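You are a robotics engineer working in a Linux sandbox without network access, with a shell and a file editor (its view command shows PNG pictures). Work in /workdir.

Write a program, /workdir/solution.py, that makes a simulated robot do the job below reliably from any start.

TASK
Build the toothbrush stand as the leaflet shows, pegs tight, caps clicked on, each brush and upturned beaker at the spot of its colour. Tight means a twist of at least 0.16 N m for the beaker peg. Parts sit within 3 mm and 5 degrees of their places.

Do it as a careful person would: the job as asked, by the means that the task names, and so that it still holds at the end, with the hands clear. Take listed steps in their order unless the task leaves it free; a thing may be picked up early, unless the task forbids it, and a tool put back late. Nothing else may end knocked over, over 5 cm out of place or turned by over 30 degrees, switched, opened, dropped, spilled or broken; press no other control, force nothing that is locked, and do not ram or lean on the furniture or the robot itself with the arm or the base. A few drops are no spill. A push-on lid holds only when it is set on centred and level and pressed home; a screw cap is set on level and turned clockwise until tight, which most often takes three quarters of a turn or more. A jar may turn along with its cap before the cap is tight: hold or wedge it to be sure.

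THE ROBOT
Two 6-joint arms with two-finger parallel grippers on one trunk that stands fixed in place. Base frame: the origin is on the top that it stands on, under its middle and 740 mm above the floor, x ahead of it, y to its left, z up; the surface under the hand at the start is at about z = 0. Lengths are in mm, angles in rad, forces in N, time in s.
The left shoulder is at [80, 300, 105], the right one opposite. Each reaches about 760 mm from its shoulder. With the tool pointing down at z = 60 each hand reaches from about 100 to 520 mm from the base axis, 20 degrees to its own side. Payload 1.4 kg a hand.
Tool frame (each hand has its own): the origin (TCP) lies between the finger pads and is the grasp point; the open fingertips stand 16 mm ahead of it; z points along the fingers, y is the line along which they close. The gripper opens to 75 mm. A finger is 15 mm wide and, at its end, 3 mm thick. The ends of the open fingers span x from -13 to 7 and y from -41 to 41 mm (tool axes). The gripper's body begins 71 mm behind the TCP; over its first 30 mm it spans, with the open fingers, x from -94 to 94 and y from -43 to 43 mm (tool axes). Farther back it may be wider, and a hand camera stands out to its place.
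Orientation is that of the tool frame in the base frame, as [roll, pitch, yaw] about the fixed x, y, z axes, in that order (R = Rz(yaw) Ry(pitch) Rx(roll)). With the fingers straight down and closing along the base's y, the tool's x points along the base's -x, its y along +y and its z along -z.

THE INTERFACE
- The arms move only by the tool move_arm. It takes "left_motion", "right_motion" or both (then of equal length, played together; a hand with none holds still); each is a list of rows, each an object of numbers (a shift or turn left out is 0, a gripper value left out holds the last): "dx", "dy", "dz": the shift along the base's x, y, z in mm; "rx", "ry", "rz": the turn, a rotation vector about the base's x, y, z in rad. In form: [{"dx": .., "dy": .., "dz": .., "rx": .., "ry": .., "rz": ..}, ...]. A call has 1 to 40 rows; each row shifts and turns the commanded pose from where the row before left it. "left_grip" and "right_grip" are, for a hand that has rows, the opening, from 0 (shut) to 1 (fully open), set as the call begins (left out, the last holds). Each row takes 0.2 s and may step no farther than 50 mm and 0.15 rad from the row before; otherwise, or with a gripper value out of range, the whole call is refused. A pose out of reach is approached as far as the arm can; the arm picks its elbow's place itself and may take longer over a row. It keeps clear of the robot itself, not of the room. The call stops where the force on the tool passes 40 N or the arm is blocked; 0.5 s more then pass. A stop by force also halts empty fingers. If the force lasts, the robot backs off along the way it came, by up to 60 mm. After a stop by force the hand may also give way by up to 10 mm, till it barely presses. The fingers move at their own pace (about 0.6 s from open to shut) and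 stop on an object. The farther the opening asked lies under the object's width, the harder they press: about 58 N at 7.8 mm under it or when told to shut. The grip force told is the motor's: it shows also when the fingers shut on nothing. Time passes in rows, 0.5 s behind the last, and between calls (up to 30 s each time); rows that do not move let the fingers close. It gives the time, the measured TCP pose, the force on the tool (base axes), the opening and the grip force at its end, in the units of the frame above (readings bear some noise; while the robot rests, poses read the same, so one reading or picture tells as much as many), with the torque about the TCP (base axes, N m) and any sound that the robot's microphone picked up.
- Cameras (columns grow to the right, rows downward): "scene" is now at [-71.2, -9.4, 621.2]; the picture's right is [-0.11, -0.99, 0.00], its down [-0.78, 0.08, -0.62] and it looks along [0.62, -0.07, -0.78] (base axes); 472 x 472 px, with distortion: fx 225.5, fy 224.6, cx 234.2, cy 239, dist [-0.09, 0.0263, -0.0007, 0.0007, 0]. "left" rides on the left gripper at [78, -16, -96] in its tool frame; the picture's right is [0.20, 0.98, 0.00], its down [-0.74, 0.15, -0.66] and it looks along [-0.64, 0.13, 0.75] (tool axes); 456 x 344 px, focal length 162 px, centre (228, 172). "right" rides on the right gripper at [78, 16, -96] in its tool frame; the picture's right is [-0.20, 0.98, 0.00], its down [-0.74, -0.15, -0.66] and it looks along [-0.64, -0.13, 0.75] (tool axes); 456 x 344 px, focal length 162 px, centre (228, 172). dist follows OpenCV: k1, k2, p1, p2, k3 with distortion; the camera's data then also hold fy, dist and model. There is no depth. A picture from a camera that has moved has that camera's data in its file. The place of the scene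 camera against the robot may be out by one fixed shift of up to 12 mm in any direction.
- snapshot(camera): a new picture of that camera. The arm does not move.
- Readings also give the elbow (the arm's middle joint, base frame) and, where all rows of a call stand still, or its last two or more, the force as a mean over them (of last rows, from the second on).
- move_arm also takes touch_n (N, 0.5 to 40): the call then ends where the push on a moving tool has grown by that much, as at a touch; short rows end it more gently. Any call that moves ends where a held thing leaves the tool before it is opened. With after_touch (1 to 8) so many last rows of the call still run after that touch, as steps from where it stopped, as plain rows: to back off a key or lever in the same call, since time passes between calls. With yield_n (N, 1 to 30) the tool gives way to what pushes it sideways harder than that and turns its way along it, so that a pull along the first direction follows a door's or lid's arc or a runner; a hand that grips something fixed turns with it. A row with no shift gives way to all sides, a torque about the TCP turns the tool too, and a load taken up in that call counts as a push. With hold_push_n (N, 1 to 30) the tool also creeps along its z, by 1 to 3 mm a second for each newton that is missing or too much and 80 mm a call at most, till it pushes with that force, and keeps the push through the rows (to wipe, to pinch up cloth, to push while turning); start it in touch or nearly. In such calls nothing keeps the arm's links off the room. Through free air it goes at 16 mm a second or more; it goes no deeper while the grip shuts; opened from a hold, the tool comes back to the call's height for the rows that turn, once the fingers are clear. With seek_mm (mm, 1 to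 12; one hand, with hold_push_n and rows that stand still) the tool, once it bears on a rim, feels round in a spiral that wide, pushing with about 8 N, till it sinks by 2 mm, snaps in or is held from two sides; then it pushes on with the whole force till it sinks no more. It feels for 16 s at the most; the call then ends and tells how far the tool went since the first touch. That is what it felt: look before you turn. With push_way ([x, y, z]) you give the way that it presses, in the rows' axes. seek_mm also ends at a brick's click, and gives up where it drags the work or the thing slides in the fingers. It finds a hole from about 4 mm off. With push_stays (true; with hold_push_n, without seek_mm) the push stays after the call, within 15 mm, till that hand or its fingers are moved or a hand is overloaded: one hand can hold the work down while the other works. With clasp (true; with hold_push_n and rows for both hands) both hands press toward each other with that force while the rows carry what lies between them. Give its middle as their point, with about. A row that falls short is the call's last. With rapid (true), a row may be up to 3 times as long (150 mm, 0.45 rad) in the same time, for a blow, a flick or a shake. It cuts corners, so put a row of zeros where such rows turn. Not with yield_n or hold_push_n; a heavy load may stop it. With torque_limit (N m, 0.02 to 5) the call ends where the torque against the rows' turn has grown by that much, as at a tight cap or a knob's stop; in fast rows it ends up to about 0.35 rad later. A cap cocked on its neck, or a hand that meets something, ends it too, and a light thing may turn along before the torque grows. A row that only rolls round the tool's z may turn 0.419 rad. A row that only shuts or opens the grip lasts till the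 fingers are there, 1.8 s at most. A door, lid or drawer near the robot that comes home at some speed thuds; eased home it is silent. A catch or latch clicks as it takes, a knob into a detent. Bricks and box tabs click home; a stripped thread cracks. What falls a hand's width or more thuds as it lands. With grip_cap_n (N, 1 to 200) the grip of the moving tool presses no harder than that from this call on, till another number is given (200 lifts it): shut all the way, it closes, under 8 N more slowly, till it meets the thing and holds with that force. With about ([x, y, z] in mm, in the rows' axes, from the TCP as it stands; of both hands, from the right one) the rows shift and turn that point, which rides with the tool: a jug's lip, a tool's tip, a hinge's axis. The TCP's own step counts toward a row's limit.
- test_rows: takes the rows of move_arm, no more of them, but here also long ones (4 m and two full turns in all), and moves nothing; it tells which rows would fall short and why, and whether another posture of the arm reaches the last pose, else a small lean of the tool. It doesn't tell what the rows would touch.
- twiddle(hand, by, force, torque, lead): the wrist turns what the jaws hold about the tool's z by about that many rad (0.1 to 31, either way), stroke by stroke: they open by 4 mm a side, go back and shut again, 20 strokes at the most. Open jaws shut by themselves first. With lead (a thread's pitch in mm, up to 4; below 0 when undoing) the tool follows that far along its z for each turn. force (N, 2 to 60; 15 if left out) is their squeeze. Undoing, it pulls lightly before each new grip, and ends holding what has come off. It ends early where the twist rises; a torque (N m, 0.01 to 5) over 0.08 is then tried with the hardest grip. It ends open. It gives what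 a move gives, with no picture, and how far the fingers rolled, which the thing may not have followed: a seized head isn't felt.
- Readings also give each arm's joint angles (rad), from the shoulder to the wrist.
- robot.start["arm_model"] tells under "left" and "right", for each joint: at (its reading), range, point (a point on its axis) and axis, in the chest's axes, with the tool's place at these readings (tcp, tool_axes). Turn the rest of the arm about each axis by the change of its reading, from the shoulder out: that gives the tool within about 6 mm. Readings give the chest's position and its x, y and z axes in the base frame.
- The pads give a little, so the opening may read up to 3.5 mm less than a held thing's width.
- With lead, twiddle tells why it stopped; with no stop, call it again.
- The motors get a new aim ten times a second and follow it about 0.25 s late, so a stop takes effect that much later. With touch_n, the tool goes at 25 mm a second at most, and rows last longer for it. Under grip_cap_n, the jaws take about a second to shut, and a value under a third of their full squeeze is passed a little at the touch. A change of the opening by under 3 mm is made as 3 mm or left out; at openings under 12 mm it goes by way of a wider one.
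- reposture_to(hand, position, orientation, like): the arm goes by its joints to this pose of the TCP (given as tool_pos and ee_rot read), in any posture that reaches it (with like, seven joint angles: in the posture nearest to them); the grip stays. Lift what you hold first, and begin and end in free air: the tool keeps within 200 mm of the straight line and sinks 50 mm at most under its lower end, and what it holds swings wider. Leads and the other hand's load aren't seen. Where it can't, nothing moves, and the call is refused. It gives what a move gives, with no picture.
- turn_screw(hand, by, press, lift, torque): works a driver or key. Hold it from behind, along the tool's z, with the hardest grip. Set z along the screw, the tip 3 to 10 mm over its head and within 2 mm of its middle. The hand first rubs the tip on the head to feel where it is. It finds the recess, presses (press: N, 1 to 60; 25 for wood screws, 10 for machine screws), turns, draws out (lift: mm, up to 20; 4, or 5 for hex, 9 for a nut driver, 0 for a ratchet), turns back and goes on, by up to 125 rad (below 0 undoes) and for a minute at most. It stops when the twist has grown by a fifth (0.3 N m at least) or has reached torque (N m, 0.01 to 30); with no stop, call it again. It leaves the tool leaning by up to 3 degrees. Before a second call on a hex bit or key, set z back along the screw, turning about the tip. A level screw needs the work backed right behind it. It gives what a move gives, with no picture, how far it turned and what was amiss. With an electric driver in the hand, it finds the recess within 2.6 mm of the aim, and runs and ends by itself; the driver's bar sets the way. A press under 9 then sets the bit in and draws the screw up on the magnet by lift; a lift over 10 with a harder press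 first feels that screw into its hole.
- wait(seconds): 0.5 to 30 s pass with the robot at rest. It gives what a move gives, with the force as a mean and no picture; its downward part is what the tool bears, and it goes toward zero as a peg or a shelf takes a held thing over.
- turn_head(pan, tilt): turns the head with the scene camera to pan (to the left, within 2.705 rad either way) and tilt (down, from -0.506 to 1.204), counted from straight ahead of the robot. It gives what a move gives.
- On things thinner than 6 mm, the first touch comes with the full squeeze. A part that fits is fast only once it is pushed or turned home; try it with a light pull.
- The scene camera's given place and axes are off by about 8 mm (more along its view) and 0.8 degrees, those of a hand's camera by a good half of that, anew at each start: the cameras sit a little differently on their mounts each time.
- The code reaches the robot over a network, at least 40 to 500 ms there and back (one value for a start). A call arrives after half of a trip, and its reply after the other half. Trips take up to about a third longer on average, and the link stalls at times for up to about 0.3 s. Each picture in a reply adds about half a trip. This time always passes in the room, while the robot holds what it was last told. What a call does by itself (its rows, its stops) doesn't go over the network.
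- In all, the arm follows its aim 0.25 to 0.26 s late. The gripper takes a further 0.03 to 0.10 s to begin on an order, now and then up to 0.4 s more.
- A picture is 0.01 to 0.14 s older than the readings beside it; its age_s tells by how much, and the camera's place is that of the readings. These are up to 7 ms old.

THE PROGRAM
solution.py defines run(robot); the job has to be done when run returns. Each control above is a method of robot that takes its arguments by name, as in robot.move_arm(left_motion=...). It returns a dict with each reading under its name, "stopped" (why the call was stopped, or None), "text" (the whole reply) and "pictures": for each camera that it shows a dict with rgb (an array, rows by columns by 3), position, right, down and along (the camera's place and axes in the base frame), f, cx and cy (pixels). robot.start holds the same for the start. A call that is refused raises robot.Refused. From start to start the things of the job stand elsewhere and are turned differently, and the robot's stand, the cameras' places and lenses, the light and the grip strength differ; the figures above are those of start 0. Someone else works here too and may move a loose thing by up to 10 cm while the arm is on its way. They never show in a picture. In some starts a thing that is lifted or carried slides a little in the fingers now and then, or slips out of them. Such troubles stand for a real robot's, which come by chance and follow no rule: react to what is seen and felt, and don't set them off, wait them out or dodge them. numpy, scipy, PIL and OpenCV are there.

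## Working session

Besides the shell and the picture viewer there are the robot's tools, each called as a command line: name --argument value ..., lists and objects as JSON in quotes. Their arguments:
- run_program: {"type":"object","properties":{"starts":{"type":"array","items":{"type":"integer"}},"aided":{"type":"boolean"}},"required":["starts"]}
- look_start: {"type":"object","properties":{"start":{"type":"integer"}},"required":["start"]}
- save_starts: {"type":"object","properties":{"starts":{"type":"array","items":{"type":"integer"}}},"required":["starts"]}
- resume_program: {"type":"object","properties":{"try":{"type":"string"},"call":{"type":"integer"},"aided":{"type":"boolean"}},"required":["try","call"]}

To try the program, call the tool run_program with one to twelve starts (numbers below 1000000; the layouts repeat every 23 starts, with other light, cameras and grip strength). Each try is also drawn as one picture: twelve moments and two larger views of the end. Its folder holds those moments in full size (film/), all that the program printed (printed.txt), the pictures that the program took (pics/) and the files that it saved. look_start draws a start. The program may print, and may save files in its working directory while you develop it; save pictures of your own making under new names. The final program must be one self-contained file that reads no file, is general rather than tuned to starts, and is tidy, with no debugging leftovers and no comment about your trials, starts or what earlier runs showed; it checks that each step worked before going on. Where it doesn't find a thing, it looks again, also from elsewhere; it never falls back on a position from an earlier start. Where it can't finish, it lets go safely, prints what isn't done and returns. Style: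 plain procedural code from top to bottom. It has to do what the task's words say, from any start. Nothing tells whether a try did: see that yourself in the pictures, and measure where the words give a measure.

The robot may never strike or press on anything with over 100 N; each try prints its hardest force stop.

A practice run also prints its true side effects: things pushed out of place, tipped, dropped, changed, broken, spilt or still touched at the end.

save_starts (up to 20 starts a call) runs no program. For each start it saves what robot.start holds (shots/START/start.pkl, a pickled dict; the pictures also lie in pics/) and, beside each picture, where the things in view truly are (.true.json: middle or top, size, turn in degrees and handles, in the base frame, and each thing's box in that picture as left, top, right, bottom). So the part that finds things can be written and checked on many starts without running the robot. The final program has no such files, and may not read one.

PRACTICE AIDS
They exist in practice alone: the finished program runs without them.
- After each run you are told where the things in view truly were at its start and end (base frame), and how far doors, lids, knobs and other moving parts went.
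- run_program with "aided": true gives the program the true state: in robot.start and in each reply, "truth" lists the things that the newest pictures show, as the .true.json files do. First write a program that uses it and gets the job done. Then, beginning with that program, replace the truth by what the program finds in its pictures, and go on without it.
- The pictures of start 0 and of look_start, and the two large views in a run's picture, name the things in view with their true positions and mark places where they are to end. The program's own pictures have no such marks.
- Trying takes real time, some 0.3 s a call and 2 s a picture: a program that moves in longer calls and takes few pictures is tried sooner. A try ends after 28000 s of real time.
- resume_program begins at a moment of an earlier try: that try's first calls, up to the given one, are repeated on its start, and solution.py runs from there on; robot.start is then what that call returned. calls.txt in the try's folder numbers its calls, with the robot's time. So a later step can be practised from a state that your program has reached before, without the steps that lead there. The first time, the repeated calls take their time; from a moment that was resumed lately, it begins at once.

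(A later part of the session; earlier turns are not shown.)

```bash
cd /workdir; cat src/e_vision.py; cat dev/tail.py dev/build.py dev/x5.py dev/ed.py
```

```text
# ---------------------------------------------------------------- pictures

def view_of(camera, picture):
    """A picture with its lens, its colours against those of the table, and the robot as it then stood."""
    arm = next((arm for arm in world.arms if arm.side == camera), None)
    rgb = np.asarray(picture["rgb"], np.float32)
    view = Bag(arm=arm, given=given_pose(picture), rgb=rgb, light=(rgb / 255) ** 2.2, maps={},
               focal=np.array([picture["f"], picture.get("fy", picture["f"])]),
               middle=np.array([picture["cx"], picture["cy"]]) - 0.5, lens=np.array(picture.get("dist", [0.0] * 5)))
    if arm:
        note_joints(arm, solve(arm.shoulder, view.given @ inv(arm.given_mount)))
    view.joints = {arm.side: arm.joints for arm in world.arms}
    view.hands = {arm.side: Bag(name="hand", paint="dark", solids=hand_solids(arm.gap), gap=arm.gap, holder=arm,
                                pose=np.eye(4), slot=None, coarse=3, loose=False) for arm in world.arms}
    logs = np.log(rgb + 4)
    colours = np.dstack([logs[..., 0] - logs[..., 2], logs[..., 1] - (logs[..., 0] + logs[..., 2]) / 2, logs.mean(2)])
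    lit = colours[:150 if arm else None:2, ::2].reshape(-1, 3)
    lit = lit[lit[:, 2] > np.median(lit[:, 2]) - 0.6]
    bluest = lit[:, 0] < np.percentile(lit[:, 0], 8) + 0.08
    table, before = np.median(lit[bluest], 0), world.table_colours.get(camera)
    if before is not None and table[0] > before[0] + 0.06:
        table = before
    world.table_colours[camera] = table
    view.colours = colours - table
    return view


def given_pose(picture):
    axes = Rotation.from_matrix(np.c_[picture["right"], picture["down"], picture["along"]])
    return pose_of(axes.as_matrix(), np.array(picture["position"], float))


def likeness(view, paint):
    """How much each pixel looks like a paint, from 0 to 1."""
    if paint not in view.maps:
        low, high = np.array(PAINTS[paint], np.float32).T
        outside = np.maximum(np.maximum(low - view.colours, view.colours - high), 0) / np.float32([0.05, 0.04, 0.13])
        view.maps[paint] = np.exp(-0.5 * (outside ** 2).sum(2))
    return view.maps[paint]


def distort(view, flat):
    k1, k2, p1, p2, k3 = view.lens
    if not k1:
        return flat
    square = np.minimum((flat ** 2).sum(-1, keepdims=True), 4)
    return (flat * (1 + square * (k1 + square * (k2 + square * k3)))
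            + 2 * flat[..., :1] * flat[..., 1:] * [p1, p2] + (square + 2 * flat ** 2) * [p2, p1])


def pixels_of(view, points):
    return distort(view, points[..., :2] / np.maximum(points[..., 2:], 1)) * view.focal + view.middle


def rays_of(view, pixels):
    flat = wanted = (pixels - view.middle) / view.focal
    for _ in range(6):
        flat = flat + wanted - distort(view, flat)
    return np.concatenate([flat, np.ones_like(flat[..., :1])], -1)


def lookup(image, pixels):
    return cv2.remap(image, pixels.astype(np.float32), None, cv2.INTER_LINEAR, borderMode=cv2.BORDER_REPLICATE)


def stage(view):
    """All known solids and the balls of the arms, in the camera's frame."""
    to_eye = inv(eye_of(view)[0])
    things = [thing for thing in world.things + world.fixed if thing.pose is not None]
    things += [view.hands[view.arm.side]] if view.arm else []
    tools = {arm.side: true_frames(arm, view.joints[arm.side])[6] for arm in world.arms}
    poses = [to_eye @ (tools[thing.holder.side] @ thing.pose if thing.holder else thing.pose) for thing in things]
    balls = [robot_balls(arm, view.joints[arm.side],
                         np.zeros((0, 4)) if arm is view.arm else hand_balls(arm, view.hands[arm.side].gap))
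             for arm in world.arms]
    return Bag(things=list(zip(things, poses)), centres=carry(to_eye, np.concatenate([b[0] for b in balls])),
               radii=np.concatenate([b[1] for b in balls]))


def first_hits(things, rays):
    """For rays from the camera: the depth of the first solid they meet, and the number of its thing."""
    depths, owners, ways = np.full(len(rays), np.inf), np.full(len(rays), -1), unit(rays)
    for number, (thing, pose) in enumerate(things):
        for solid in thing.solids:
            if solid.role == "mark":
                continue
            centre = carry(pose, solid.centre)
            along = ways @ centre
            near = np.flatnonzero((centre @ centre - along ** 2 < solid.radius ** 2) & (along > -solid.radius))
            if len(near):
                normals = solid.normals @ pose[:3, :3].T
                rates = rays[near] @ normals.T + 1e-12
                reach = (solid.offsets + normals @ pose[:3, 3]) / rates
                entry, leave = np.where(rates < 0, reach, -np.inf).max(1), np.where(rates > 0, reach, np.inf).min(1)
                hit = (entry < leave) & (entry > 0) & (entry < depths[near])
                depths[near[hit]], owners[near[hit]] = entry[hit], number
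    return depths, owners


def behind_arms(scenery, points):
    ways = unit(points)
    along = ways @ scenery.centres.T
    crossed = (scenery.centres ** 2).sum(1) - along ** 2 < (scenery.radii + 3) ** 2
    return (crossed & (along > 0) & (along < norm(points, axis=1)[:, None])).any(1)


def solid_edges(view, solid, pose):
    """Points on the outline and the creases of a solid: each with a neighbour along the edge and one on the face."""
    eye = -pose[:3, 3] @ pose[:3, :3]
    front = solid.normals @ eye > solid.offsets
    one, other = front[solid.edges[:, 2]], front[solid.edges[:, 3]]
    chosen = (one != other) | (one & other & solid.sharp & (solid.role == "body"))
    edges, crease = solid.edges[chosen], (one & other)[chosen]
    if not len(edges):
        return np.zeros((0, 10))
    starts, ends = solid.corners[edges[:, 0]], solid.corners[edges[:, 1]]
    lengths = norm(unit(starts - eye) - unit(ends - eye), axis=1) * view.focal[0] + 1e-9
    count = int(np.clip(lengths.sum() / 2.5, 16, 200))
    stations = (np.arange(count) + 0.5) * lengths.sum() / count
    k = np.searchsorted(np.cumsum(lengths), stations)
    share = ((np.cumsum(lengths)[k] - stations) / lengths[k])[:, None]
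    points = starts[k] * share + ends[k] * (1 - share)
    faces = np.where(front[edges[k, 3]], edges[k, 3], edges[k, 2])
    return np.c_[points, points + 0.01 * unit(ends - starts)[k], points + 0.01 * unit(solid.middles[faces] - points),
                 crease[k]]


def visible_edges(view, scenery, thing, pose):
    """The edges of a thing that the camera can see, with normals that point away from its paint."""
    solids = [solid for solid in thing.solids if solid.role != "blind"]
    found = [solid_edges(view, solid, pose) for solid in solids]
    mark, faint = np.repeat([(solid.role == "mark", solid.faint) for solid in solids], [len(rows) for rows in found], 0).T
    found = np.concatenate(found)
    crease, seen = found[:, 9] > 0, carry(pose, found[:, :9].reshape(-1, 3, 3))
    pixels, along, inward = np.moveaxis(pixels_of(view, seen), 1, 0)
    normals = unit((along - pixels)[:, ::-1] * [1, -1])
    normals *= (np.sign(((pixels - inward) * normals).sum(1)) * np.where(mark, -1, 1))[:, None]
    seen, size = seen[:, 0], np.array(view.rgb.shape[1::-1])
    k = np.flatnonzero((seen[:, 2] > 15) & (pixels > 3).all(1) & (pixels < size - 4).all(1))
    things = [(thing, pose)] + [entry for entry in scenery.things if entry[0] is not thing]
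    beside = [rays_of(view, pixels[k] + side * normals[k]) for side in (2, -2)]
    depths, owners = (hits.reshape(3, -1) for hits in first_hits(things, np.concatenate([seen[k] / seen[k, 2:]] + beside)))
    alike = np.array([other.paint == thing.paint for other, _ in things] + [False])[owners[1]]
    hidden = (depths[0] < seen[k, 2] - 1) | ((depths[1:] < seen[k, 2] - 3) & (owners[1:] > 0)).any(0)
    k = k[~hidden & ~(alike & ~crease[k] & ~mark[k]) & ~behind_arms(scenery, seen[k])]
    return Bag(points=found[k, :3], pixels=pixels[k], normals=normals[k], crease=crease[k], telling=~(crease | faint)[k],
               share=len(k) / max(len(found), 1))


def edge_slopes(view, edges, pose):
    """How far each edge moves along its normal, in pixels, with each component of a twist of the thing."""
    seen = carry(pose, edges.points)
    across = edges.normals * view.focal / seen[:, 2:]
    pull = np.c_[across, -(across * seen[:, :2]).sum(1) / seen[:, 2]] @ pose[:3, :3]
    return np.c_[pull, np.cross(edges.points, pull)]


def match_edges(view, paint, edges, reach):
    """How far along each normal the picture has an edge with the paint behind it, and whether it has one."""
    steps = np.arange(-reach - 3, reach + 3.1, 0.5)
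    line = edges.pixels[:, None] + steps[:, None] * edges.normals[:, None]
    sideways = (edges.normals[:, ::-1] * [0.7, -0.7])[:, None]
    light = sum(lookup(view.light, line + k * sideways) for k in (-1, 0, 1)) / 3
    painted = lookup(likeness(view, paint), line)
    change = norm(np.gradient(light, axis=1), axis=2)
    contrast = norm(np.gradient(light ** 0.45, axis=1), axis=2)
    inner = slice(6, -6)
    peaks = (contrast[:, inner] >= contrast[:, 5:-7]) & (contrast[:, inner] >= contrast[:, 7:-5])
    before, after = np.max([painted[:, k:k - 12] for k in (0, 2, 4)], 0), painted[:, 10:-2]
    scores = peaks * np.minimum(contrast[:, inner], 0.05) * before * np.where(edges.crease[:, None], 1, 1 - 0.7 * after)
    best = (scores * np.exp(-0.5 * (steps[inner] / reach) ** 2)).argmax(1)
    rows = np.arange(len(best))
    window = change[rows[:, None], best[:, None] + np.arange(3, 10)]
    window = np.maximum(window - 0.3 * window.max(1, keepdims=True), 1e-9)
    return steps[best + 6] + window @ np.arange(-1.5, 1.6, 0.5) / window.sum(1), scores[rows, best] > 0.005


def rough_fit(view, scenery, thing, pose, root):
    """Draws poses from what is known and keeps closing in on those that best enclose the thing's paint."""
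    mean, spread = np.zeros(6), 1.3 * np.eye(6)
    for _ in range(7):
        edges = visible_edges(view, scenery, thing, pose @ twist(root @ mean))
        k = np.flatnonzero(~edges.crease)
        if len(k) < 8:
            break
        reach = np.sqrt(((edge_slopes(view, edges, pose) @ root @ spread) ** 2).sum(1).mean())
        if reach < 1:
            break
        k, blur = k[::1 + len(k) // 90], np.clip(reach / 2, 1, 5)
        painted = cv2.GaussianBlur(likeness(view, thing.paint), (0, 0), blur)
        draws = mean + RANDOM.normal(size=(300, 6)) @ spread.T
        pixels = pixels_of(view, carry(pose @ twist(draws @ root.T), edges.points[k]))
        step = (blur + 0.5) * edges.normals[k]
        scores = (lookup(painted, pixels - step) - lookup(painted, pixels + step)).mean(1) - 0.002 * (draws ** 2).sum(1)
        best = draws[np.argsort(-scores)[:30]]
        mean, spread = best.mean(0), np.linalg.cholesky(np.cov(best.T) + 0.1 * spread @ spread.T)
    return mean


def fit(view, scenery, thing, pose, root):
    """Fits a thing's edges to the picture, from a pose before the camera and the root of its covariance."""
    guess = rough_fit(view, scenery, thing, pose, root)
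    for reach in (4, 3, 2, 1.5):
        fitted = pose @ twist(root @ guess)
        edges = visible_edges(view, scenery, thing, fitted)
        if edges.telling.sum() < 8:
            return None
        offsets, found = match_edges(view, thing.paint, edges, reach)
        slopes = edge_slopes(view, edges, fitted)
        noise, rates, start = max(reach / 5, 0.35) * np.where(edges.crease, 1.5, 1), slopes @ root, guess
        misses = offsets
        for scale in (4, 2, 1, 1):
            trust = found / noise ** 2 / (1 + (misses / noise / scale) ** 2)
            guess = np.linalg.solve(rates.T * trust @ rates + np.eye(6), rates.T * trust @ (offsets + rates @ start))
            misses = offsets - rates @ (guess - start)
    good = found & (np.abs(misses) < 0.8)
    information = slopes.T * trust @ slopes + 1e-6 * np.eye(6) / MODEL_ERROR ** 2
    alone = np.linalg.solve(information, slopes.T * trust @ offsets)
    weight = np.linalg.cholesky(inv(inv(information) + np.diag((thing.coarse + 2 * (not view.arm)) * MODEL_ERROR) ** 2)).T
    return Bag(pose=fitted, weight=weight, rest=alone, quality=good[edges.telling].mean(), count=good[~edges.crease].sum(),
               share=edges.share, surprise=norm(guess), best=pose @ twist(root @ guess), edges=edges, offsets=offsets, found=found)


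# ---- development harness
import pickle, time, traceback, os
np.set_printoptions(precision=3, suppress=True, linewidth=200)


class Counted:
    def __init__(self, robot, calls):
        self.robot, self.calls, self.start, self.Refused, self.time, self.truth, self.picture = robot, calls, robot.start, robot.Refused, 0, {}, None

    def __getattr__(self, name):
        def call(**kw):
            reply = getattr(self.robot, name)(**kw)
            self.calls += 1
            self.time = reply.get("time_s", self.time)
            if name != "snapshot" and (reply.get("stopped") or extra(reply)):
                print("      #%d %s" % (self.calls, name), reply.get("stopped"), extra(reply))
            if name == "snapshot":
                self.picture = (kw["camera"], reply["pictures"][kw["camera"]])
            if reply.get("truth"):
                self.truth = reply["truth"]
            return reply
        return call


def extra(reply):
    return [l for l in reply["text"].split("\n") if l and not l.startswith(("left_", "right_", "left joints", "right joints", "time_s", "chest", "head pan", "truth", "stops so"))]


def checkpoint():
    robot, world.robot = world.robot, None
    pickle.dump((world.__dict__, RANDOM.bit_generator.state), open("cp_%04d.pkl" % robot.calls, "wb"))
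    world.robot = robot
    print("== checkpoint", robot.calls, "t=%.0f" % robot.time, "cpu=%.0f" % time.process_time())


_study = study


def study(view, first=()):
    robot, world.robot = world.robot, None
    if robot.picture and KEEP:
        pickle.dump((world.__dict__, robot.picture, list(first)), open("st_%04d.pkl" % robot.calls, "wb"))
    world.robot = robot
    print("#%d" % robot.calls, end="")
    return _study(view, first)


def restore(state):
    world.__dict__.update(state)
    for thing in world.things:
        thing.kind = KINDS[thing.name]
        thing.solids, thing.points = thing.kind.solids, thing.kind.points


def report():
    for thing in world.things:
        if thing.pose is not None and not thing.holder:
            print("  at", thing.name, thing.paint, carry(thing.pose, (thing.points.max(0) + thing.points.min(0)) / 2).round(1), np.degrees(np.arctan2(thing.pose[1, 0], thing.pose[0, 0])).round(1))


_run = run


def run(robot):
    try:
        if RESUME:
            state, seed = pickle.load(open(RESUME, "rb"))
            restore(state)
            RANDOM.bit_generator.state = seed
            world.robot = Counted(robot, int(RESUME[-8:-4]))
            resume()
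        else:
            _run(Counted(robot, 0))
    except BaseException:
        print(traceback.format_exc()[-900:])
    print("END t=%.0f cpu=%.0f" % (world.robot.time, time.process_time()))
    if REPORT:
        report()


def resume():
    build()


_make = make
MADE = [0]


def make(move):
    if MADE[0] >= LIMIT:
        raise SystemExit
    MADE[0] += 1
    return _make(move)


LOG = open("log.txt", "w", buffering=1)
GLIDES = open("glides.txt", "w", buffering=1)
_print = print


def print(*a, file=None, **k):
    if file:
        return _print(*a, file=file, **k)
    _print(*a, file=LOG, **k)
    if not str(a[0]).startswith((" ", "#", "==")):
        _print(*a, **k)


def state(arm, tag):
    goal = goal_of(arm.move)
    print("    %s" % tag, (untwist(inv(goal) @ tool_now(arm) @ arm.held.pose) * [1, 1, 1, 1e3, 1e3, 1e3]).round(1), np.round(arm.reply[arm.side + "_force"]), "t=%.0f" % world.robot.time)

"""build.py final | build.py [resume=path] [exp=file] [report] [limit=N]"""
import sys,glob,re
src=''.join(open(f).read() for f in sorted(glob.glob('/workdir/src/*.py')))
A=dict((a.split('=')+[1])[:2] for a in sys.argv[1:])
if 'final' in A:
    src=''.join(l for l in src.splitlines(True) if not l.rstrip().endswith('# dev'));src=re.sub(r'\n{4,}','\n\n\n',src)
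else:
    src+=open('/workdir/dev/tail.py').read()+'\nRESUME=%r\nREPORT=%r\nKEEP=%r\nLIMIT=%s\n'%(A.get('resume') and '/workdir/'+A['resume'],'report' in A,'nokeep' not in A,A.get('limit',999))
    if 'exp' in A: src+=open('/workdir/dev/'+A['exp']).read()
compile(src,'solution.py','exec');open('/workdir/solution.py','w').write(src)
PEGS=[0]
def screw_on(arm):
    PEGS[0]+=1
    for f in (1,3):
        press(arm, goal_of(arm.move), [0, 0, -f]);state(arm,"seat")
    relax(arm);state(arm,"relaxed");check_held(arm)
    for k in range(7):
        reply=world.robot.twiddle(hand=arm.side,by=4.0,force=15,torque=(0.2,0.35)[PEGS[0]%2],lead=1.0)
        note(arm,reply);state(arm,"twiddled gap %.1f"%arm.gap);print("     ",arm.joints.round(2),reply[arm.side+"_wrist_torque"],[k for k in reply if not k.startswith(("left","right"))])
        if k==0: print("  TEXT",reply["text"])
        t=" ".join(extra(reply)).lower()
        if "twist" in t and "no " not in t or "torque" in t: break
    take_command(arm)
    set_gap(arm,0,grip_cap_n=200);relax(arm);state(arm,"gripped %.1f"%arm.gap)
    q=arm.joints.copy()
    for d in (.015,.025,.035,.045,0):
        send(arm,[q+arm.lag.mean(0)+[0,0,0,0,0,d]]*3);print("     test",d,((arm.joints-q)*1e3).round(1),arm.reply[arm.side+"_wrist_torque"])
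    check_held(arm)
    return let_go(arm)
_places=places
def places(): return _places()[4:6]
def sub(f,a,b):
    f='/workdir/src/'+f.removesuffix('.py')+'.py' if '/' not in f else f
    s=open(f).read(); assert s.count(a)==1,(f,s.count(a),a); open(f,'w').write(s.replace(a,b))
```

```bash
cd /workdir; grep -v "look\|^#" runs/014_start3/log.txt | cut -c1-220 | head -70
```

```text
back 525.2719337272993
== checkpoint 31 t=59 cpu=7
move peg white left tilt -45 cost 12.3 [120. -20.   0.]
      #36 move_arm None ["left hand out of reach, approached as far as the arm can: row 1 (row 1: the arm would meet the robot's body; short by 7.0 mm and 0.052 rad)"]
      #39 move_arm None ["left hand out of reach, approached as far as the arm can: row 1 (row 1: the arm would meet the robot's body; short by 5.0 mm and 0.017 rad)"]
    reach [-0.2 -5.3 42.2]
      #41 move_arm None ["left hand out of reach, approached as far as the arm can: row 1 (row 1: the arm would meet the robot's body; short by 9.0 mm and 0.017 rad)"]
      #43 move_arm None ["left hand out of reach, approached as far as the arm can: row 1 (row 1: the arm would meet the robot's body; short by 7.0 mm and 0.017 rad)"]
    reach [ 0.1 -5.5 41.5]
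      #45 move_arm None ["left hand out of reach, approached as far as the arm can: row 1 (row 1: the arm would meet the robot's body; short by 7.0 mm and 0.017 rad)"]
      #47 move_arm None ["left hand out of reach, approached as far as the arm can: row 1 (row 1: the arm would meet the robot's body; short by 7.0 mm and 0.017 rad)"]
    reach [ 1.4 -8.2 40.6]
      #49 move_arm None ["left hand out of reach, approached as far as the arm can: row 1 (row 1: the arm would meet the robot's body; short by 8.0 mm and 0.017 rad)"]
      #51 move_arm None ["left hand out of reach, approached as far as the arm can: row 1 (row 1: the arm would meet the robot's body; short by 6.0 mm and 0.017 rad)"]
    reach [ 1.1 -8.3 40.7]
    gap 0.0 43.8
Setback: the fingers did not close on the peg
== checkpoint 55 t=88 cpu=12
move peg white left tilt -52 cost 12.4 [210. 400.   0.]
      #61 move_arm None ["left hand out of reach, approached as far as the arm can: row 3 (row 3: the arm would meet the robot's body; short by 4.0 mm and 0.0 rad)"]
    reach [0.4 1.  7.5]
      #64 move_arm None ["left hand out of reach, approached as far as the arm can: row 1 (row 1: the arm would meet the robot's body; short by 4.0 mm and 0.017 rad)"]
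    reach [-0.5 -0.6  7.3]
      #67 move_arm None ["left hand out of reach, approached as far as the arm can: row 1 (row 1: the arm would meet the robot's body; short by 6.0 mm and 0.017 rad)"]
    reach [0.2 0.6 5.3]
      #69 move_arm None ["left hand out of reach, approached as far as the arm can: row 1 (row 1: the arm would meet the robot's body; short by 4.0 mm and 0.0 rad)"]
      #71 move_arm None ["left hand out of reach, approached as far as the arm can: row 1 (row 1: the arm would meet the robot's body; short by 4.0 mm and 0.017 rad)"]
    reach [ 0.3 -0.6  4.3]
    gap 34.6 57.2
    held [-1.903  0.525  8.526 -0.    -0.023  0.012] 34.6
    held [-1.484  0.708  8.496 -0.006 -0.024  0.011] 34.6
    lower [-1.4 -0.2 -1.9 -1.1 -0.3  3.1] [2. 0. 1.] t=125
== checkpoint 83 t=129 cpu=18
move peg white left tilt 0 cost 5.6 [258.  86.  21.]
    reach [ 0.8 -0.9  0.7]
    gap 34.6 57.2
    held [ 1.355  0.044 -0.52   0.009  0.004 -0.001] 34.6
    held [ 1.43   0.043 -0.564  0.01   0.004 -0.003] 34.6
    held [ 1.456  0.065 -0.589  0.011  0.004 -0.004] 34.6
    peck [-0.2 -0.6  8.2  1.2 -2.9  4.2] [ 0. -1.  3.] t=153
    rub [-0.8 -0.3  5.2  3.3 -0.7  0.4] [-2.  2. -1.] t=155
    seat [-0.1 -0.4  3.6 -0.8 -3.3 -2.3] [1. 0. 4.] t=157
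    seat [-0.1 -0.3  3.4 -0.8 -3.1 -2.2] [ 0. -0.  5.] t=159
    relaxed [ 0.  -0.4  3.4 -0.5 -2.2 -1.3] [-1.  1.  0.] t=160
    held [ 1.438  0.083 -0.627  0.011 -0.    -0.005] 34.6
      #103 twiddle None ['fingers rolled: 2.531', 'strokes: 5']
    twiddled gap 74.9 [    0.7     0.6   -16.     -7.8     3.9 -1950.9] [ 4. -4.  1.] t=229
      [-0.94  0.07  1.89  1.24  0.01  1.81] [-0.03, -0.02, 0.04] ['stopped', 'text', 'time_s', 'chest position', 'chest axes', 'head pan, tilt', 'fingers rolled', 'strokes', 'pictures']
  TEXT time_s: 228.8
left_tool_pos: [261.8, 95.8, 88.7]
left_ee_rot: [-3.087, 0.026, 0.405]
left_force: [4.0, -3.5, 0.6]
left_mean force: [2.93, -3.23, 0.84]
left_wrist_torque: [-0.03, -0.02, 0.04]
left_finger_gap: 74.9
left_grasp_force: 0.1
left_joint angles: [0.934, 0.072, 0.0, 1.894, 1.236, 1.559, -1.805]
left_elbow: [83.0, 269.2, 368.0]
right_tool_pos: [273.6, -414.2, 327.7]
right_ee_rot: [3.138, 0.853, 2.636]
right_force: [-0.6, -0.1, -0.5]
right_mean force: [-0.15, -0.21, -0.05]
right_wrist_torque: [0.01, 0.0, 0.01]
right_finger_gap: 75.1
right_grasp_force: 0.0
right_joint angles: [-0.485, -0.438, 0.0, 1.485, 1.241, 1.583, 0.014]
right_elbow: [-20.9, -256.8, 344.1]
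chest position: [0.2, -0.1, 105.0]
chest axes: [[1.0, 0.0, 0.0], [0.0, 1.0, 0.0], [0.0, 0.0, 1.0]]
head pan, tilt: [-0.236, 1.108]
```

```bash
cd /workdir; grep -v "look\|^#" runs/014_start5/log.txt | cut -c1-220 | head -60; ls runs/014_start0 | head -30; ls runs/014_start*/cp_*
```

```text
back 557.6545112868523
== checkpoint 34 t=73 cpu=7
move peg white left tilt 52 cost 12.0 [360. 100.   0.]
    reach [-0.7  0.5 -0. ]
    gap 34.6 58.0
    held [-0.82   0.004  0.349  0.     0.001 -0.002] 34.6
    shifted post [ 4.64 -2.84  0.15 -0.02 -0.01  0.02]
    held [-0.779 -0.043  0.038 -0.    -0.    -0.003] 34.6
    lower [ 0.7 -1.6 -0.4 -0.5 -1.1 -4.7] [-0. -0.  5.] t=109
== checkpoint 52 t=114 cpu=12
move peg white left tilt 0 cost 5.6 [252.  85.  20.]
    reach [2.4 0.9 0. ]
    gap 34.3 57.7
    held [ 1.892 -0.057  0.42  -0.002  0.006  0.001] 34.3
    held [ 1.805 -0.039  0.523 -0.002  0.006 -0.   ] 34.3
    held [ 1.785 -0.042  0.563 -0.002  0.007 -0.001] 34.3
    peck [-1.2 -1.9  9.4  1.8 10.7  1.2] [ 1. -3.  8.] t=140
    rub [-1.2 -2.3  9.6 -6.   5.1  1.3] [ 4. -3.  7.] t=142
    peck [ 0.5 -1.2  8.2  0.7  4.5 -0.6] [0. 0. 3.] t=147
    rub [ 0.  -0.   3.1  4.5  4.   0.4] [ 2. -2.  2.] t=149
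    seat [0.2 0.2 2.9 4.6 4.2 0.4] [ 2. -1.  4.] t=151
    seat [-0.1 -0.5  2.9  3.7  2.7 -1.2] [ 3. -2.  7.] t=154
    relaxed [-0.3 -0.7  2.8  3.7  3.2 -0.4] [1. 1. 1.] t=154
    held [ 1.759 -0.054  0.585 -0.001  0.001 -0.001] 34.3
      #75 twiddle the arm has no room for the strokes ['fingers rolled: 2.112', 'strokes: 5', 'stopped: the arm has no room for the strokes']
    twiddled gap 33.8 [    2.2     1.4    -4.8     1.7     9.9 -1752.9] [ 2. -3.  1.] t=189
      [-1.    0.05  1.85  1.21  0.03  1.54] [-0.09, -0.1, 0.11] ['stopped', 'text', 'time_s', 'chest position', 'chest axes', 'head pan, tilt', 'fingers rolled', 'strokes', 'pictures']
  TEXT time_s: 189.4
left_tool_pos: [251.5, 76.2, 104.9]
left_ee_rot: [3.11, 0.031, 0.602]
left_force: [1.8, -3.2, 1.2]
left_wrist_torque: [-0.09, -0.1, 0.11]
left_finger_gap: 33.8
left_grasp_force: 12.2
left_joint angles: [0.997, 0.054, 0.0, 1.845, 1.211, 1.541, -1.541]
left_elbow: [79.0, 270.9, 369.0]
right_tool_pos: [272.4, -414.7, 325.4]
right_ee_rot: [3.122, 0.85, 2.622]
right_force: [-0.6, 0.1, -0.9]
right_wrist_torque: [-0.06, 0.06, 0.01]
right_finger_gap: 75.1
right_grasp_force: 0.1
right_joint angles: [-0.499, -0.442, 0.0, 1.494, 1.239, 1.566, 0.012]
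right_elbow: [-22.0, -255.0, 343.9]
chest position: [-0.1, -0.0, 105.1]
chest axes: [[1.0, 0.0, 0.0], [0.0, 1.0, 0.0], [0.0, 0.0, 1.0]]
head pan, tilt: [-0.068, 1.051]
fingers rolled: 2.112
strokes: 5
stopped: the arm has no room for the strokes
      #76 twiddle the arm has no room for the strokes ['fingers rolled: 0.052', 'strokes: 3', 'stopped: the arm has no room for the strokes']
    twiddled gap 33.2 [    2.2     1.1   -11.8     2.7     7.7 -2213.2] [ 1. -2.  1.] t=219
      [-0.98 -0.02  1.95  1.18  0.03  2.02] [-0.05, 0.01, 0.1] ['stopped', 'text', 'time_s', 'chest position', 'chest axes', 'head pan, tilt', 'fingers rolled', 'strokes', 'pictures']
      #77 twiddle the arm has no room for the strokes ['fingers rolled: 0.052', 'strokes: 3', 'stopped: the arm has no room for the strokes']
    twiddled gap 31.3 [    2.      2.5   -25.6     3.2    29.3 -2034.3] [ 1. -2.  3.] t=274
      [-1.    0.03  1.95  1.14  0.02  1.83] [-0.03, 0.04, 0.08] ['stopped', 'text', 'time_s', 'chest position', 'chest axes', 'head pan, tilt', 'fingers rolled', 'strokes', 'pictures']
      #78 twiddle the arm has no room for the strokes ['fingers rolled: 0.052', 'strokes: 3', 'stopped: the arm has no room for the strokes']
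    twiddled gap 30.5 [   -2.1     3.7   -33.3     3.3    60.4 -2256.4] [ 2. -2.  1.] t=302
      [-1.    0.01  2.    1.13  0.01  2.04] [-0.02, 0.07, 0.09] ['stopped', 'text', 'time_s', 'chest position', 'chest axes', 'head pan, tilt', 'fingers rolled', 'strokes', 'pictures']
      #79 twiddle the arm has no room for the strokes ['fingers rolled: 0.052', 'strokes: 3', 'stopped: the arm has no room for the strokes']
calls.txt
cp_0033.pkl
cp_0051.pkl
cp_0078.pkl
cp_0084.pkl
cp_0087.pkl
cp_0090.pkl
cp_0093.pkl
cp_0096.pkl
film
film.png
glides.txt
log.txt
pics
printed.txt
solution.py
st_0003.pkl
st_0006.pkl
st_0008.pkl
st_0010.pkl
st_0012.pkl
st_0014.pkl
st_0015.pkl
st_0018.pkl
st_0020.pkl
st_0022.pkl
st_0024.pkl
st_0025.pkl
st_0028.pkl
st_0029.pkl
runs/014_start0/cp_0033.pkl
runs/014_start0/cp_0051.pkl
runs/014_start0/cp_0078.pkl
runs/014_start0/cp_0084.pkl
runs/014_start0/cp_0087.pkl
runs/014_start0/cp_0090.pkl
runs/014_start0/cp_0093.pkl
runs/014_start0/cp_0096.pkl
runs/014_start1/cp_0028.pkl
runs/014_start1/cp_0048.pkl
runs/014_start1/cp_0077.pkl
runs/014_start1/cp_0083.pkl
runs/014_start1/cp_0105.pkl
runs/014_start1/cp_0109.pkl
runs/014_start3/cp_0031.pkl
runs/014_start3/cp_0055.pkl
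runs/014_start3/cp_0083.pkl
runs/014_start3/cp_0111.pkl
runs/014_start3/cp_0116.pkl
runs/014_start3/cp_0177.pkl
runs/014_start3/cp_0195.pkl
runs/014_start3/cp_0198.pkl
runs/014_start3/cp_0243.pkl
runs/014_start5/cp_0034.pkl
runs/014_start5/cp_0052.pkl
runs/014_start5/cp_0083.pkl
runs/014_start5/cp_0085.pkl
runs/014_start5/cp_0102.pkl
runs/014_start5/cp_0184.pkl
runs/014_start5/cp_0274.pkl
runs/014_start5/cp_0364.pkl
runs/014_start5/cp_0454.pkl
```

```bash
cd /workdir; sed -n 34,56p runs/014_start3/calls.txt | cut -c1-200; grep -rh "would meet\|falls short\|out of reach" runs/*/log.txt runs/*/printed.txt | sed 's/.*\[//; s/[0-9.]\+/N/g' | sort | uniq -c | sort -rn | head; cat dev/st.py; cat dev/fakebot.py
```

```text
34 69.7 s move_arm
35 69.7 s snapshot
36 70.7 s move_arm
37 71.5 s reposture_to
38 71.6 s snapshot
39 72.7 s move_arm
40 73.5 s reposture_to
41 74.2 s move_arm
42 75.0 s reposture_to
43 75.8 s move_arm
44 76.6 s reposture_to
45 77.4 s move_arm
46 78.2 s reposture_to
47 78.9 s move_arm
48 79.7 s reposture_to
49 80.5 s move_arm
50 81.3 s reposture_to
51 82.1 s move_arm
52 82.9 s reposture_to
53 84.0 s move_arm
54 85.2 s move_arm
55 87.6 s move_arm
56 87.7 s snapshot
     22 "left hand out of reach, approached as far as the arm can: row N (row N: the arm would meet the robot's body; short by N mm and N rad)"]
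      2 'left hand out of reach, approached as far as the arm can: row N (row N: joint N at its end (N is at the shoulder); short by N mm and N rad)', 'stops so far: N, the hardest at N N']
"""st.py run n1 n2 ...: replays saved studies and draws the overlay after each"""
from h import *
S=load()
def restore(f):
    import __main__
    st,(cam,pic),first=pickle.load(open(f,'rb'))
    S.world.__dict__.update(st)
    for t in S.world.things:
        t.kind=S.KINDS[t.name];t.solids,t.points=t.kind.solids,t.kind.points
    for t in S.world.fixed:
        for x in t.solids: x.faint=False
    cov=S.world.covariance.copy();err=[a.errors.copy() for a in S.world.arms]
    v=S.view_of(cam,pic);S.world.covariance=cov
    for a,e in zip(S.world.arms,err): a.errors=e
    return v,first
if __name__=='__main__':
    A=dict(a.split('=') for a in sys.argv[2:] if '=' in a);ims=[]
    sc=int(A.get('sc',2));x0,y0,x1,y1=map(int,A.get('crop','60,0,400,240').split(','))
    for n in [a for a in sys.argv[2:] if '=' not in a]:
        v,first=restore('/workdir/runs/%s/st_%04d.pkl'%(sys.argv[1],int(n)))
        if 'pre' not in A: S.study(v,first)
        im=overlay(S,v,sc) if 'raw' not in A else cv2.resize(v.rgb.astype(np.uint8),None,fx=sc,fy=sc,interpolation=cv2.INTER_CUBIC)
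        im=im[y0*sc:y1*sc,x0*sc:x1*sc].copy();cv2.putText(im,n,(4,14),0,.5,(255,255,255));ims.append(im)
    c=int(A.get('cols',2));ims+=[ims[0]*0]*(-len(ims)%c)
    cv2.imwrite('/workdir/v/st.png',np.vstack([np.hstack(ims[i:i+c]) for i in range(0,len(ims),c)])[...,::-1])
"""offline stand-in: python fakebot.py start [seed] [trouble]; runs /workdir/solution.py"""
from fake import *
import os,runpy
from scipy.spatial.transform import Rotation as Rot
inv=np.linalg.inv
COL=dict(table=(0,0,0),cream=(.42,.03,.4),white=(.31,.01,.5),paper=(.34,.0,.35),dark=(.2,0,-1.2),wood=(.82,.08,-.05),green=(.18,.38,-.3),orange=(1.4,.08,-.1),yellow=(1.5,.5,0),pink=(.5,-.33,.1),red=(1.3,-.45,-.5),wall=(.17,-.01,.1))
def rgb(p):
    a,g,l=np.array(COL[p])+[-.42,0,4.65];m=l-g/3
    return np.exp([m+a/2,m+g,m-a/2])-4
class Refused(Exception): pass
class Fake:
    Refused=Refused
    def __init__(s,start,seed,trouble):
        s.m,s.v0=truth_world(start);m=s.m;s.W=W=m.world;s.R=R=np.random.default_rng(seed);s.t=0;s.trouble=trouble
        s.st=pickle.load(open(f'/workdir/shots/{start}/start.pkl','rb'));W.scene.pose=m.twist(R.normal(size=6)*[6,6,6,.01,.01,.01]);W.spots=np.eye(6)
        W.things=[t for t in W.things if t.pose is not None]
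        s.places=[(n,m.named('foot')[0].pose@p) for st in m.places() for n,_,p in st]+[('brush',m.named('rack')[0].pose@m.shift(x,0,4)) for x in(-60,-20,20,60)]
        for a in W.arms:
            a.joints=m.solve(a.shoulder,a.command);a.errors[:6]=R.normal(size=6)*[.008,.012,.02,.04,.015,.04];a.errors[12:]=0
            a.base.pose=m.shift(*(a.command-m.tool_now(a))[:3,3]*[1,.3,0.2])@a.base.pose;a.mount.pose=a.mount.pose@m.twist(R.normal(size=6)*[3,3,3,.006,.006,.006])
        s.start=dict(s.reply(),pictures={c:s.render(c) for c in('scene','left','right')})
    def reply(s,stopped=None,text=''):
        r=dict(time_s=s.t,stopped=stopped,text=text)
        for a in s.W.arms:
            T=s.m.chain(a.shoulder,a.joints)[6];h=a.side
            r.update({h+'_tool_pos':T[:3,3].tolist(),h+'_ee_rot':Rot.from_matrix(T[:3,:3]).as_euler('xyz').tolist(),h+'_finger_gap':a.gap,h+'_force':[0,0,0],h+'_grasp_force':0,h+'_wrist_torque':[0,0,0]})
        return r
    def render(s,c):
        m=s.m;a=next((a for a in s.W.arms if a.side==c),None);p=dict(s.st['pictures'][c])
        if a:
            G=m.chain(a.shoulder,a.joints)[6]@a.given_mount;p.update(position=G[:3,3],right=G[:3,0],down=G[:3,1],along=G[:3,2])
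        v=m.Bag(arm=a,given=m.given_pose(p),focal=np.array([p['f'],p.get('fy',p['f'])]),middle=np.array([p['cx'],p['cy']])-.5,lens=np.array(p.get('dist',[0.]*5)),joints={b.side:b.joints for b in s.W.arms},
            hands={b.side:m.Bag(name='hand',paint='dark',solids=m.hand_solids(b.gap),gap=b.gap,holder=b,pose=np.eye(4),slot=None) for b in s.W.arms})
        H,Wd=np.shape(p['rgb'])[:2];Hc=210 if a else H;S=m.stage(v);eye=m.eye_of(v)[0];S.things=[e for e in S.things if e[0].name!='wall']
        def shade(px):
            rays=m.rays_of(v,px);d,o=m.first_hits(S.things,rays)
            w=rays@eye[:3,:3].T;dt=eye[2,3]/np.maximum(-w[:,2],1e-4);L=m.carry(inv(m.named('foot')[0].pose),eye[:3,3]+w*dt[:,None])
            out=np.where(((abs(L[:,0])<760)&(L[:,1]<510)&(L[:,1]>-400))[:,None],rgb('table'),rgb('wall'))
            for n,(t,P) in enumerate(S.things):
                k=np.flatnonzero(o==n)
                if not len(k): continue
                X=m.carry(inv(P),rays[k]*d[k,None]);B=[b for b in t.solids if b.role!='mark']
                D=np.concatenate([np.where(((X@b.normals.T-b.offsets).max(1)<.01)[:,None],X@b.normals.T-b.offsets,-99) for b in B],1)
                N=np.concatenate([b.normals for b in B])[D.argmax(1)]@(eye@P)[:3,:3].T;col=np.tile(rgb(t.paint),(len(k),1))
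                for b in t.solids:
                    if b.role=='mark':
                        ins=(X@b.normals.T-b.offsets).max(1)<(.8 if t.name=='brush' else .01);sp=np.linalg.norm(m.SPOTS-b.centre,axis=1)
                        col[ins]=rgb(m.SPOT_PAINTS[sp.argmin()]) if t.name=='foot' and sp.min()<2 else rgb('white') if t.name=='brush' else rgb('dark')
                out[k]=col*(.85+.15*N[:,2:]+.05*N[:,:1])
            u=m.unit(rays);al=u@S.centres.T;hit=(((S.centres**2).sum(1)-al**2<(S.radii*.85)**2)&(al>0)&(al<(np.minimum(d,dt)*np.linalg.norm(rays,axis=1))[:,None])).any(1)
            out[hit]=rgb('dark');return out
        g=np.stack(np.meshgrid(np.arange(0,Wd,2),np.arange(0,Hc,2)),-1).astype(float)
        im=shade(g.reshape(-1,2)+.5).reshape(len(g),-1,3).repeat(2,0).repeat(2,1)
        e=(cv2.dilate(im,np.ones((5,5)))-cv2.erode(im,np.ones((5,5)))).max(2)>4;px=np.argwhere(e)[:,::-1].astype(float)
        im[e]=(sum((shade(px+o)/255)**2.2 for o in((-.37,-.12),(.12,-.37),(.37,.12),(-.12,.37)))/4)**(1/2.2)*255
        full=np.tile(rgb('dark'),(H,Wd,1));full[:Hc]=im
        p['rgb']=np.clip(cv2.GaussianBlur((full/255)**2.2,(0,0),.5)**(1/2.2)*255+s.R.normal(size=full.shape),0,255).astype(np.uint8);return p
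    def snapshot(s,camera):
        s.t+=.5;p=s.render(camera);cv2.imwrite('last_%s.png'%camera,p['rgb'][...,::-1]);return dict(pictures={camera:p},text='')
    def arm(s,h): return next(a for a in s.W.arms if a.side==h)
    def grip(s,a,gap):
        m=s.m;T=m.tool_now(a)
        if a.held and gap>a.gap+1:
            t=a.held;t.pose=T@t.pose;a.held=t.holder=None
            for n,P in s.places:
                E=inv(P)@t.pose
                if n==t.name and np.linalg.norm(E[:2,3])<3 and -30<E[2,3]<12:
                    print('   [fake] placed',n,E[:3,3].round(1));t.pose=P@m.turn(2,np.arctan2(E[1,0],E[0,0]))@m.shift(z=-8*(n=='brush' and P[2,3]>10));break
            else: t.pose=m.shift(z=-m.carry(t.pose,t.points)[:,2].min())@t.pose
        elif a.held: return
        if gap<a.gap-3:
            for t in s.W.things:
                if not t.loose or t.holder: continue
                X=m.carry(inv(T)@t.pose,m.surface_points(t.solids,3)) if np.linalg.norm(m.middle_of(t)-T[:3,3])<110 else np.zeros((0,3))
                X=X[(X[:,2]<15)&(X[:,2]>-20)&(X[:,0]<8)&(X[:,0]>-14)&(abs(X[:,1])<a.gap/2+1)]
                if len(X) and np.ptp(X[:,1])>max(gap,5):
                    gap=np.ptp(X[:,1])-1;t.pose=m.shift(y=-(X[:,1].max()+X[:,1].min())/2)@inv(T)@t.pose;t.holder=a;a.held=t;break
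        a.gap=gap
    def step(s,a):
        m=s.m;aim=m.solve(a.shoulder,a.command)
        if np.isnan(aim).any() or abs(aim[3])>1.537 or abs(aim[5])>2.06: print('   [fake] OUT OF REACH',aim);return
        before=a.joints;a.joints=np.clip(a.joints,aim-m.FRICTION,aim+m.FRICTION);s.t+=.2
        if a.held:
            t=a.held;P=m.tool_now(a)@t.pose;low=m.carry(P,t.points)[:,2].min()
            for n,G in s.places:
                if n==t.name and np.linalg.norm((inv(G)@P)[:2,3])<3 and P[2,3]-G[2,3]>-30: low=min(low,P[2,3]-G[2,3]+8*(n=='brush' and G[2,3]>10))
            if low<0: a.joints=m.joints_for(a,m.shift(z=-low)@m.tool_now(a),.2,0)
        return before
    def move_arm(s,**kw):
        m=s.m;s.t+=.7
        for a in s.W.arms:
            rows=kw.get(a.side+'_motion')
            if rows is None: continue
            assert 1<=len(rows)<=40
            if a.side+'_grip' in kw: s.grip(a,75*kw[a.side+'_grip'])
            Q=[];m.other_arm(a).rest=m.other_arm(a).joints
            if 'hold_push_n' in kw:
                P=m.tool_now(a)@(a.held.pose if a.held else np.eye(4))
                d=min([P[2,3]-G[2,3] for n,G in s.places if a.held and n==a.held.name and np.linalg.norm((inv(G)@P)[:2,3])<3]+[5])
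                a.joints=m.joints_for(a,m.shift(z=-d)@m.tool_now(a),.2,0);a.command=m.chain(a.shoulder,a.joints)[6]
                return s.reply(text='heard: a click')
            for r in rows:
                d=np.array([r.get(k,0) for k in('dx','dy','dz','rx','ry','rz')]);assert np.linalg.norm(d[:3])<=50 and np.linalg.norm(d[3:])<=.15,d
                a.command=m.pose_of(m.twist(d)[:3,:3]@a.command[:3,:3],a.command[:3,3]+d[:3]);s.step(a);Q.append(a.joints)
                if a.held and m.tool_now(a)[2,3]>70 and np.linalg.norm(d[:2])>20 and s.R.random()<.02*s.trouble:
                    t=a.held;p=m.tool_now(a)[:2,3]+s.R.normal(size=2)*30;a.held=t.holder=None;a.gap=0;rest=t.kind.rests[s.R.integers(len(t.kind.rests))]
                    s.put(t,p,rest);print('   [fake] DROP',t.name,m.middle_of(t).round());a.command=m.chain(a.shoulder,a.joints)[6]
                    return s.reply('the held thing left the tool')
            c=m.clearance(a,Q,a.gap,ignoring=None)
            if c.min()<-4 and len(rows)>1: print('   [fake] CLEARANCE',c.min().round(1))
            if len(rows)>8 and s.R.random()<.03*s.trouble:
                L=[t for t in s.W.things if t.loose and not t.holder and t.pose[2,3]<16 and m.distances(m.middle_of(t)[None],m.named('foot')[0])[0]>10 and t.name not in m.FIXTURES]
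                if L: t=L[s.R.integers(len(L))];s.put(t,m.middle_of(t)[:2]+s.R.normal(size=2)*50,m.shift(*-t.pose[:2,3])@t.pose);print('   [fake] MOVED',t.name,m.middle_of(t).round())
        return s.reply()
    def put(s,t,p,rest):
        m=s.m
        for k in range(500):
            t.pose=m.shift(*(p+s.R.normal(size=2)*k))@m.turn(2,s.R.uniform(-3,3))@m.shift(*-m.carry(rest,t.points).mean(0)[:2])@rest
            if min(m.distances(m.carry(t.pose,t.points),o).min() for o in m.obstacles() if o is not t)>12: break
    def reposture_to(s,hand,position,orientation):
        a=s.arm(hand);a.command=s.m.pose_of(Rot.from_euler('xyz',orientation).as_matrix(),np.array(position));s.step(a);return s.reply()
    def twiddle(s,hand,**kw):
        a=s.arm(hand);s.grip(a,a.gap+8);s.t+=15;return s.reply(text='the twist reached the torque')
    def wait(s,seconds): s.t+=seconds;return s.reply()
    def turn_head(s,pan,tilt): return s.reply()
if __name__=='__main__':
    A=list(map(int,sys.argv[1:]))+[0,0];os.chdir('/workdir');F=Fake(*A[:3]);code=open('solution.py').read();d='/tmp/fake%d'%A[0];os.makedirs(d,exist_ok=True);os.chdir(d)
    for f in glob.glob('*.pkl'): os.remove(f)
    import types;M=types.ModuleType('sol');open('sol.py','w').write(code);exec(compile(code,d+'/sol.py','exec'),M.__dict__);M.run(F)
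```

View /workdir/runs/014_start3/film.png

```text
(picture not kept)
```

```bash
cd /workdir/dev; cat h.py; cat > an15.py <<'E'
from st import *
for n in (35,38,60,63):
    try: v,first=restore('/workdir/runs/014_start3/st_%04d.pkl'%n)
    except Exception as e: print(n,e);continue
    a=S.world.arms[0];q=a.joints
    print(n,q.round(2),S.tool_now(a)[:3,3].round(),a.gap)
    c,r=S.robot_balls(a,q[None],S.hand_balls(a,a.gap));c=c[0];L=len(S.LINK_BALLS)
    d=S.distances(c,a.pedestal)-r
    print(' pedestal',d[L:].min().round(1),d[L:].argmin(), 'links', d[:L].round())
    D=np.linalg.norm(c[:,None]-c[None],axis=2)-r[:,None]-r[None]
    print(' hand vs link',D[:L,L:].min(1).round(), D[:L,L:].argmin(1))
    print(' upper vs wrist',D[:5,9:L].min(0).round())
    print(' peg',S.middle_of(first[0]).round(), 'cam', (S.tool_now(a)@a.mount.pose)[:3,3].round())
E
python an15.py; ls ../runs/014_start3/st_00[3-7]*
```

```text
import sys,glob,pickle,json,time,numpy as np,cv2
sys.path.insert(0,'/workdir/dev')
from mont import mont,snaps
np.set_printoptions(precision=2,suppress=True,linewidth=200)
def source(): return ''.join(open(f).read() for f in sorted(glob.glob('/workdir/src/*.py')))
def load():
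    import types
    m=types.ModuleType('sol');open('/tmp/sol_cat.py','w').write(source());exec(compile(source(),'/tmp/sol_cat.py','exec'),m.__dict__);return m
def overlay(m,view,sc=2,balls=False,crop=None):
    im=cv2.resize(view.rgb.astype(np.uint8),None,fx=sc,fy=sc,interpolation=cv2.INTER_CUBIC);s=m.stage(view)
    for t,p in s.things:
        if t.paint is None or t.name in('mast','pedestal'): continue
        e=m.visible_edges(view,s,t,p)
        if not len(e.pixels): continue
        off,f=m.match_edges(view,t.paint,e,1.5)
        for uv,o,k in zip(e.pixels,off,f): cv2.circle(im,tuple(map(int,np.round((uv+.5)*sc-.5))),1 if sc>2 else 0,(0,255,0) if k and abs(o)<.8 else (255,0,0),-1)
    if balls:
        for c,r in zip(s.centres,s.radii):
            if c[2]>30: cv2.circle(im,tuple(map(int,(m.pixels_of(view,c)+.5)*sc)),int(r/np.linalg.norm(c)*view.focal[0]*sc*np.linalg.norm(c)/c[2]),(255,255,0),1)
    return im[:int(crop*sc)] if crop else im
35 [ 0.76 -0.69  2.63  0.91  0.66  1.04] [213. 357.  55.] 50.0
 pedestal 23.4 13 links [-50. -15.  19.  54.  76. 118. 117. 160. 160. 154. 139. 125. 111.  88.  78.  66.]
 hand vs link [ 60.  89. 114. 145. 167. 213. 213. 193. 192. 151. 112.  74.  38.  -6. -18. -23.] [13  0  0  0  0  0  0  0  0  0  0  0  0  0  0  0]
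 upper vs wrist [  1.  22.  49.  68.  87. 116. 121.]
 peg [280. 327.  16.] cam [ 84. 397.  79.]
38 [ 0.75 -0.69  2.63  0.91  0.66  1.04] [212. 356.  53.] 50.0
 pedestal 23.2 13 links [-49. -15.  20.  55.  77. 119. 119. 161. 161. 154. 139. 125. 110.  87.  77.  66.]
 hand vs link [ 61.  89. 114. 145. 167. 213. 213. 193. 193. 151. 112.  74.  38.  -6. -18. -23.] [13  0  0  0  0  0  0  0  0  0  0  0  0  0  0  0]
 upper vs wrist [  1.  22.  49.  67.  87. 116. 121.]
 peg [279. 325.  17.] cam [ 83. 397.  78.]
60 [ 0.46 -0.59  2.65  0.72  0.45  0.76] [234. 344.  32.] 49.3
 pedestal 18.6 13 links [-47. -10.  27.  65.  89. 134. 134. 171. 170. 158. 139. 120. 101.  73.  66.  84.]
 hand vs link [ 61. 100. 125. 156. 178. 223. 223. 201. 200. 158. 119.  80.  42.  -6. -18. -23.] [13  0  0  0  0  0  0  0  0  0  0  0  0  0  0  0]
 upper vs wrist [ -0.  21.  47.  65.  83. 119. 131.]
 peg [280. 325.  17.] cam [108. 381.  73.]
63 [Errno 2] No such file or directory: '/workdir/runs/014_start3/st_0063.pkl'
../runs/014_start3/st_0030.pkl
../runs/014_start3/st_0031.pkl
../runs/014_start3/st_0032.pkl
../runs/014_start3/st_0035.pkl
../runs/014_start3/st_0038.pkl
../runs/014_start3/st_0056.pkl
../runs/014_start3/st_0058.pkl
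../runs/014_start3/st_0060.pkl
../runs/014_start3/st_0075.pkl
../runs/014_start3/st_0077.pkl
```

```bash
cd /workdir; sed -n 70,77p runs/014_start5/calls.txt; ls runs/014_start5/st_007*; python - <<'E'
import sys;sys.path.insert(0,'dev')
from ed import sub
sub('h_move','''def press(arm, pose, force, rows=6):
    """Aims so that the held thing, once at a pose, bears there with a force. A tremor keeps the joints from sticking."""
    joints = reach(arm, pose @ inv(arm.held.pose))
    aim = joints + arm.lag.mean(0) + levers(arm, joints, pose[:3, 3]) @ force / STIFFNESS
''','''def press(arm, pose, force, rows=6):
    """Aims so that the held thing, once at a pose, bears there with a force. A tremor keeps the joints from sticking."""
    joints = reach(arm, pose @ inv(arm.held.pose))
    aim = joints + arm.lag.mean(0) + levers(arm, joints, pose[:3, 3]) @ force / STIFFNESS
''')
sub('/workdir/dev/tail.py','''            state, seed = pickle.load(open(RESUME, "rb"))
            restore(state)
            RANDOM.bit_generator.state = seed
''','''            saved = pickle.load(open(RESUME, "rb"))
            restore(saved[0])
            if len(saved) == 2:
                RANDOM.bit_generator.state = saved[1]
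''')
E
cat > dev/x6.py <<'E'
def rep(arm,tag):
    s=arm.side;q=solve(arm.shoulder,pose_in(arm.reply,s))
    print("   ",tag,"j5 %.3f lag"%q[5],((arm.aim-q)*1e3).round(),"miss",misses(arm)[0].round(1),"F",np.round(arm.reply[s+"_force"]),"T",arm.reply[s+"_wrist_torque"],"gap %.1f %.1f"%(arm.gap,arm.reply[s+"_grasp_force"]),"t=%.0f"%world.robot.time)
def resume():
    arm=next(a for a in world.arms if a.held);move=arm.move;peg=arm.held;foot=named("foot")[0]
    ang=np.arange(-70,71)*0.1
    def path(angles,h,grasp): return joints_for(arm,shift(z=h)@goal_of(move)@turn(Z,angles)@grasp,0,0)
    P=path(ang,1.5,move.grasp);ok=~np.isnan(P[:,0])
    print(ang[ok].round(1)[[0,-1]],ok.sum())
    k=np.flatnonzero(ok&(np.abs(ang)<0.05))[0];lo=hi=k
    while ok[lo-1]:lo-=1
    while ok[hi+1]:hi+=1
    lo,hi=ang[lo]+0.15,ang[hi]-0.1;print("range",lo,hi);at=0
    for stroke in range(4):
        set_gap(arm,0,grip_cap_n=8);rep(arm,"gripped")
        h=height(arm);grasp=inv(peg.pose)
        while at>lo+0.05:
            to=max(at-0.65,lo)
            glide(arm,path(np.linspace(at,to,6)[1:],h-0.5,grasp),free=False);at=to;rep(arm,"turn %.2f"%at)
        relax(arm);set_gap(arm,move.opening);rep(arm,"open")
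        if stroke==3: hi=(hi+lo)/2
        glide(arm,path(np.linspace(at,hi,int((hi-at)/0.14)+2)[1:],1.5,move.grasp));at=hi;rep(arm,"back")
        pose=inv(tool_now(arm))@shift(z=1.5)@goal_of(move)@turn(Z,at)
        believe(peg,pose,adjoint(inv(pose))*[1.5,1.5,2.5,.01,.01,.01]);look(arm,peg,foot);rep(arm,"seen")
        print("    foot",foot.sighting and (foot.sighting.quality,foot.sighting.surprise))
    set_gap(arm,0,grip_cap_n=200);rep(arm,"firm")
    for torque in (0,.1,.2,.3,.3,.4,.4,.5,.6,.8,1.0):
        q=arm.joints.copy();pose=tool_now(arm)@peg.pose
        aim=q+arm.lag.mean(0)+levers(arm,q,pose[:3,3])@[0,0,-10]/STIFFNESS+[0,0,0,0,0,torque/10]
        send(arm,[aim]*4);rep(arm,"torque %.1f"%torque)
    relax(arm);set_gap(arm,move.opening);look(arm,peg,foot)
    print("    foot",foot.sighting and (foot.sighting.quality,foot.sighting.surprise))
E
python dev/build.py resume=runs/014_start5/st_0074.pkl exp=x6.py; grep -n "^#7[0-9]" runs/014_start5/log.txt | cut -c1-100
```

```text
70 149.1 s move_arm
71 151.3 s move_arm
72 153.5 s move_arm
73 154.5 s move_arm
74 154.9 s snapshot
75 189.4 s twiddle
76 219.2 s twiddle
77 274.0 s twiddle
runs/014_start5/st_0074.pkl
56:#74  look left foot8/2 leaf10/0 hold8/0 post9/0 post10/0 brid9/0 dish10/0 beak10/1 peg8/2 peg9/0 
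```

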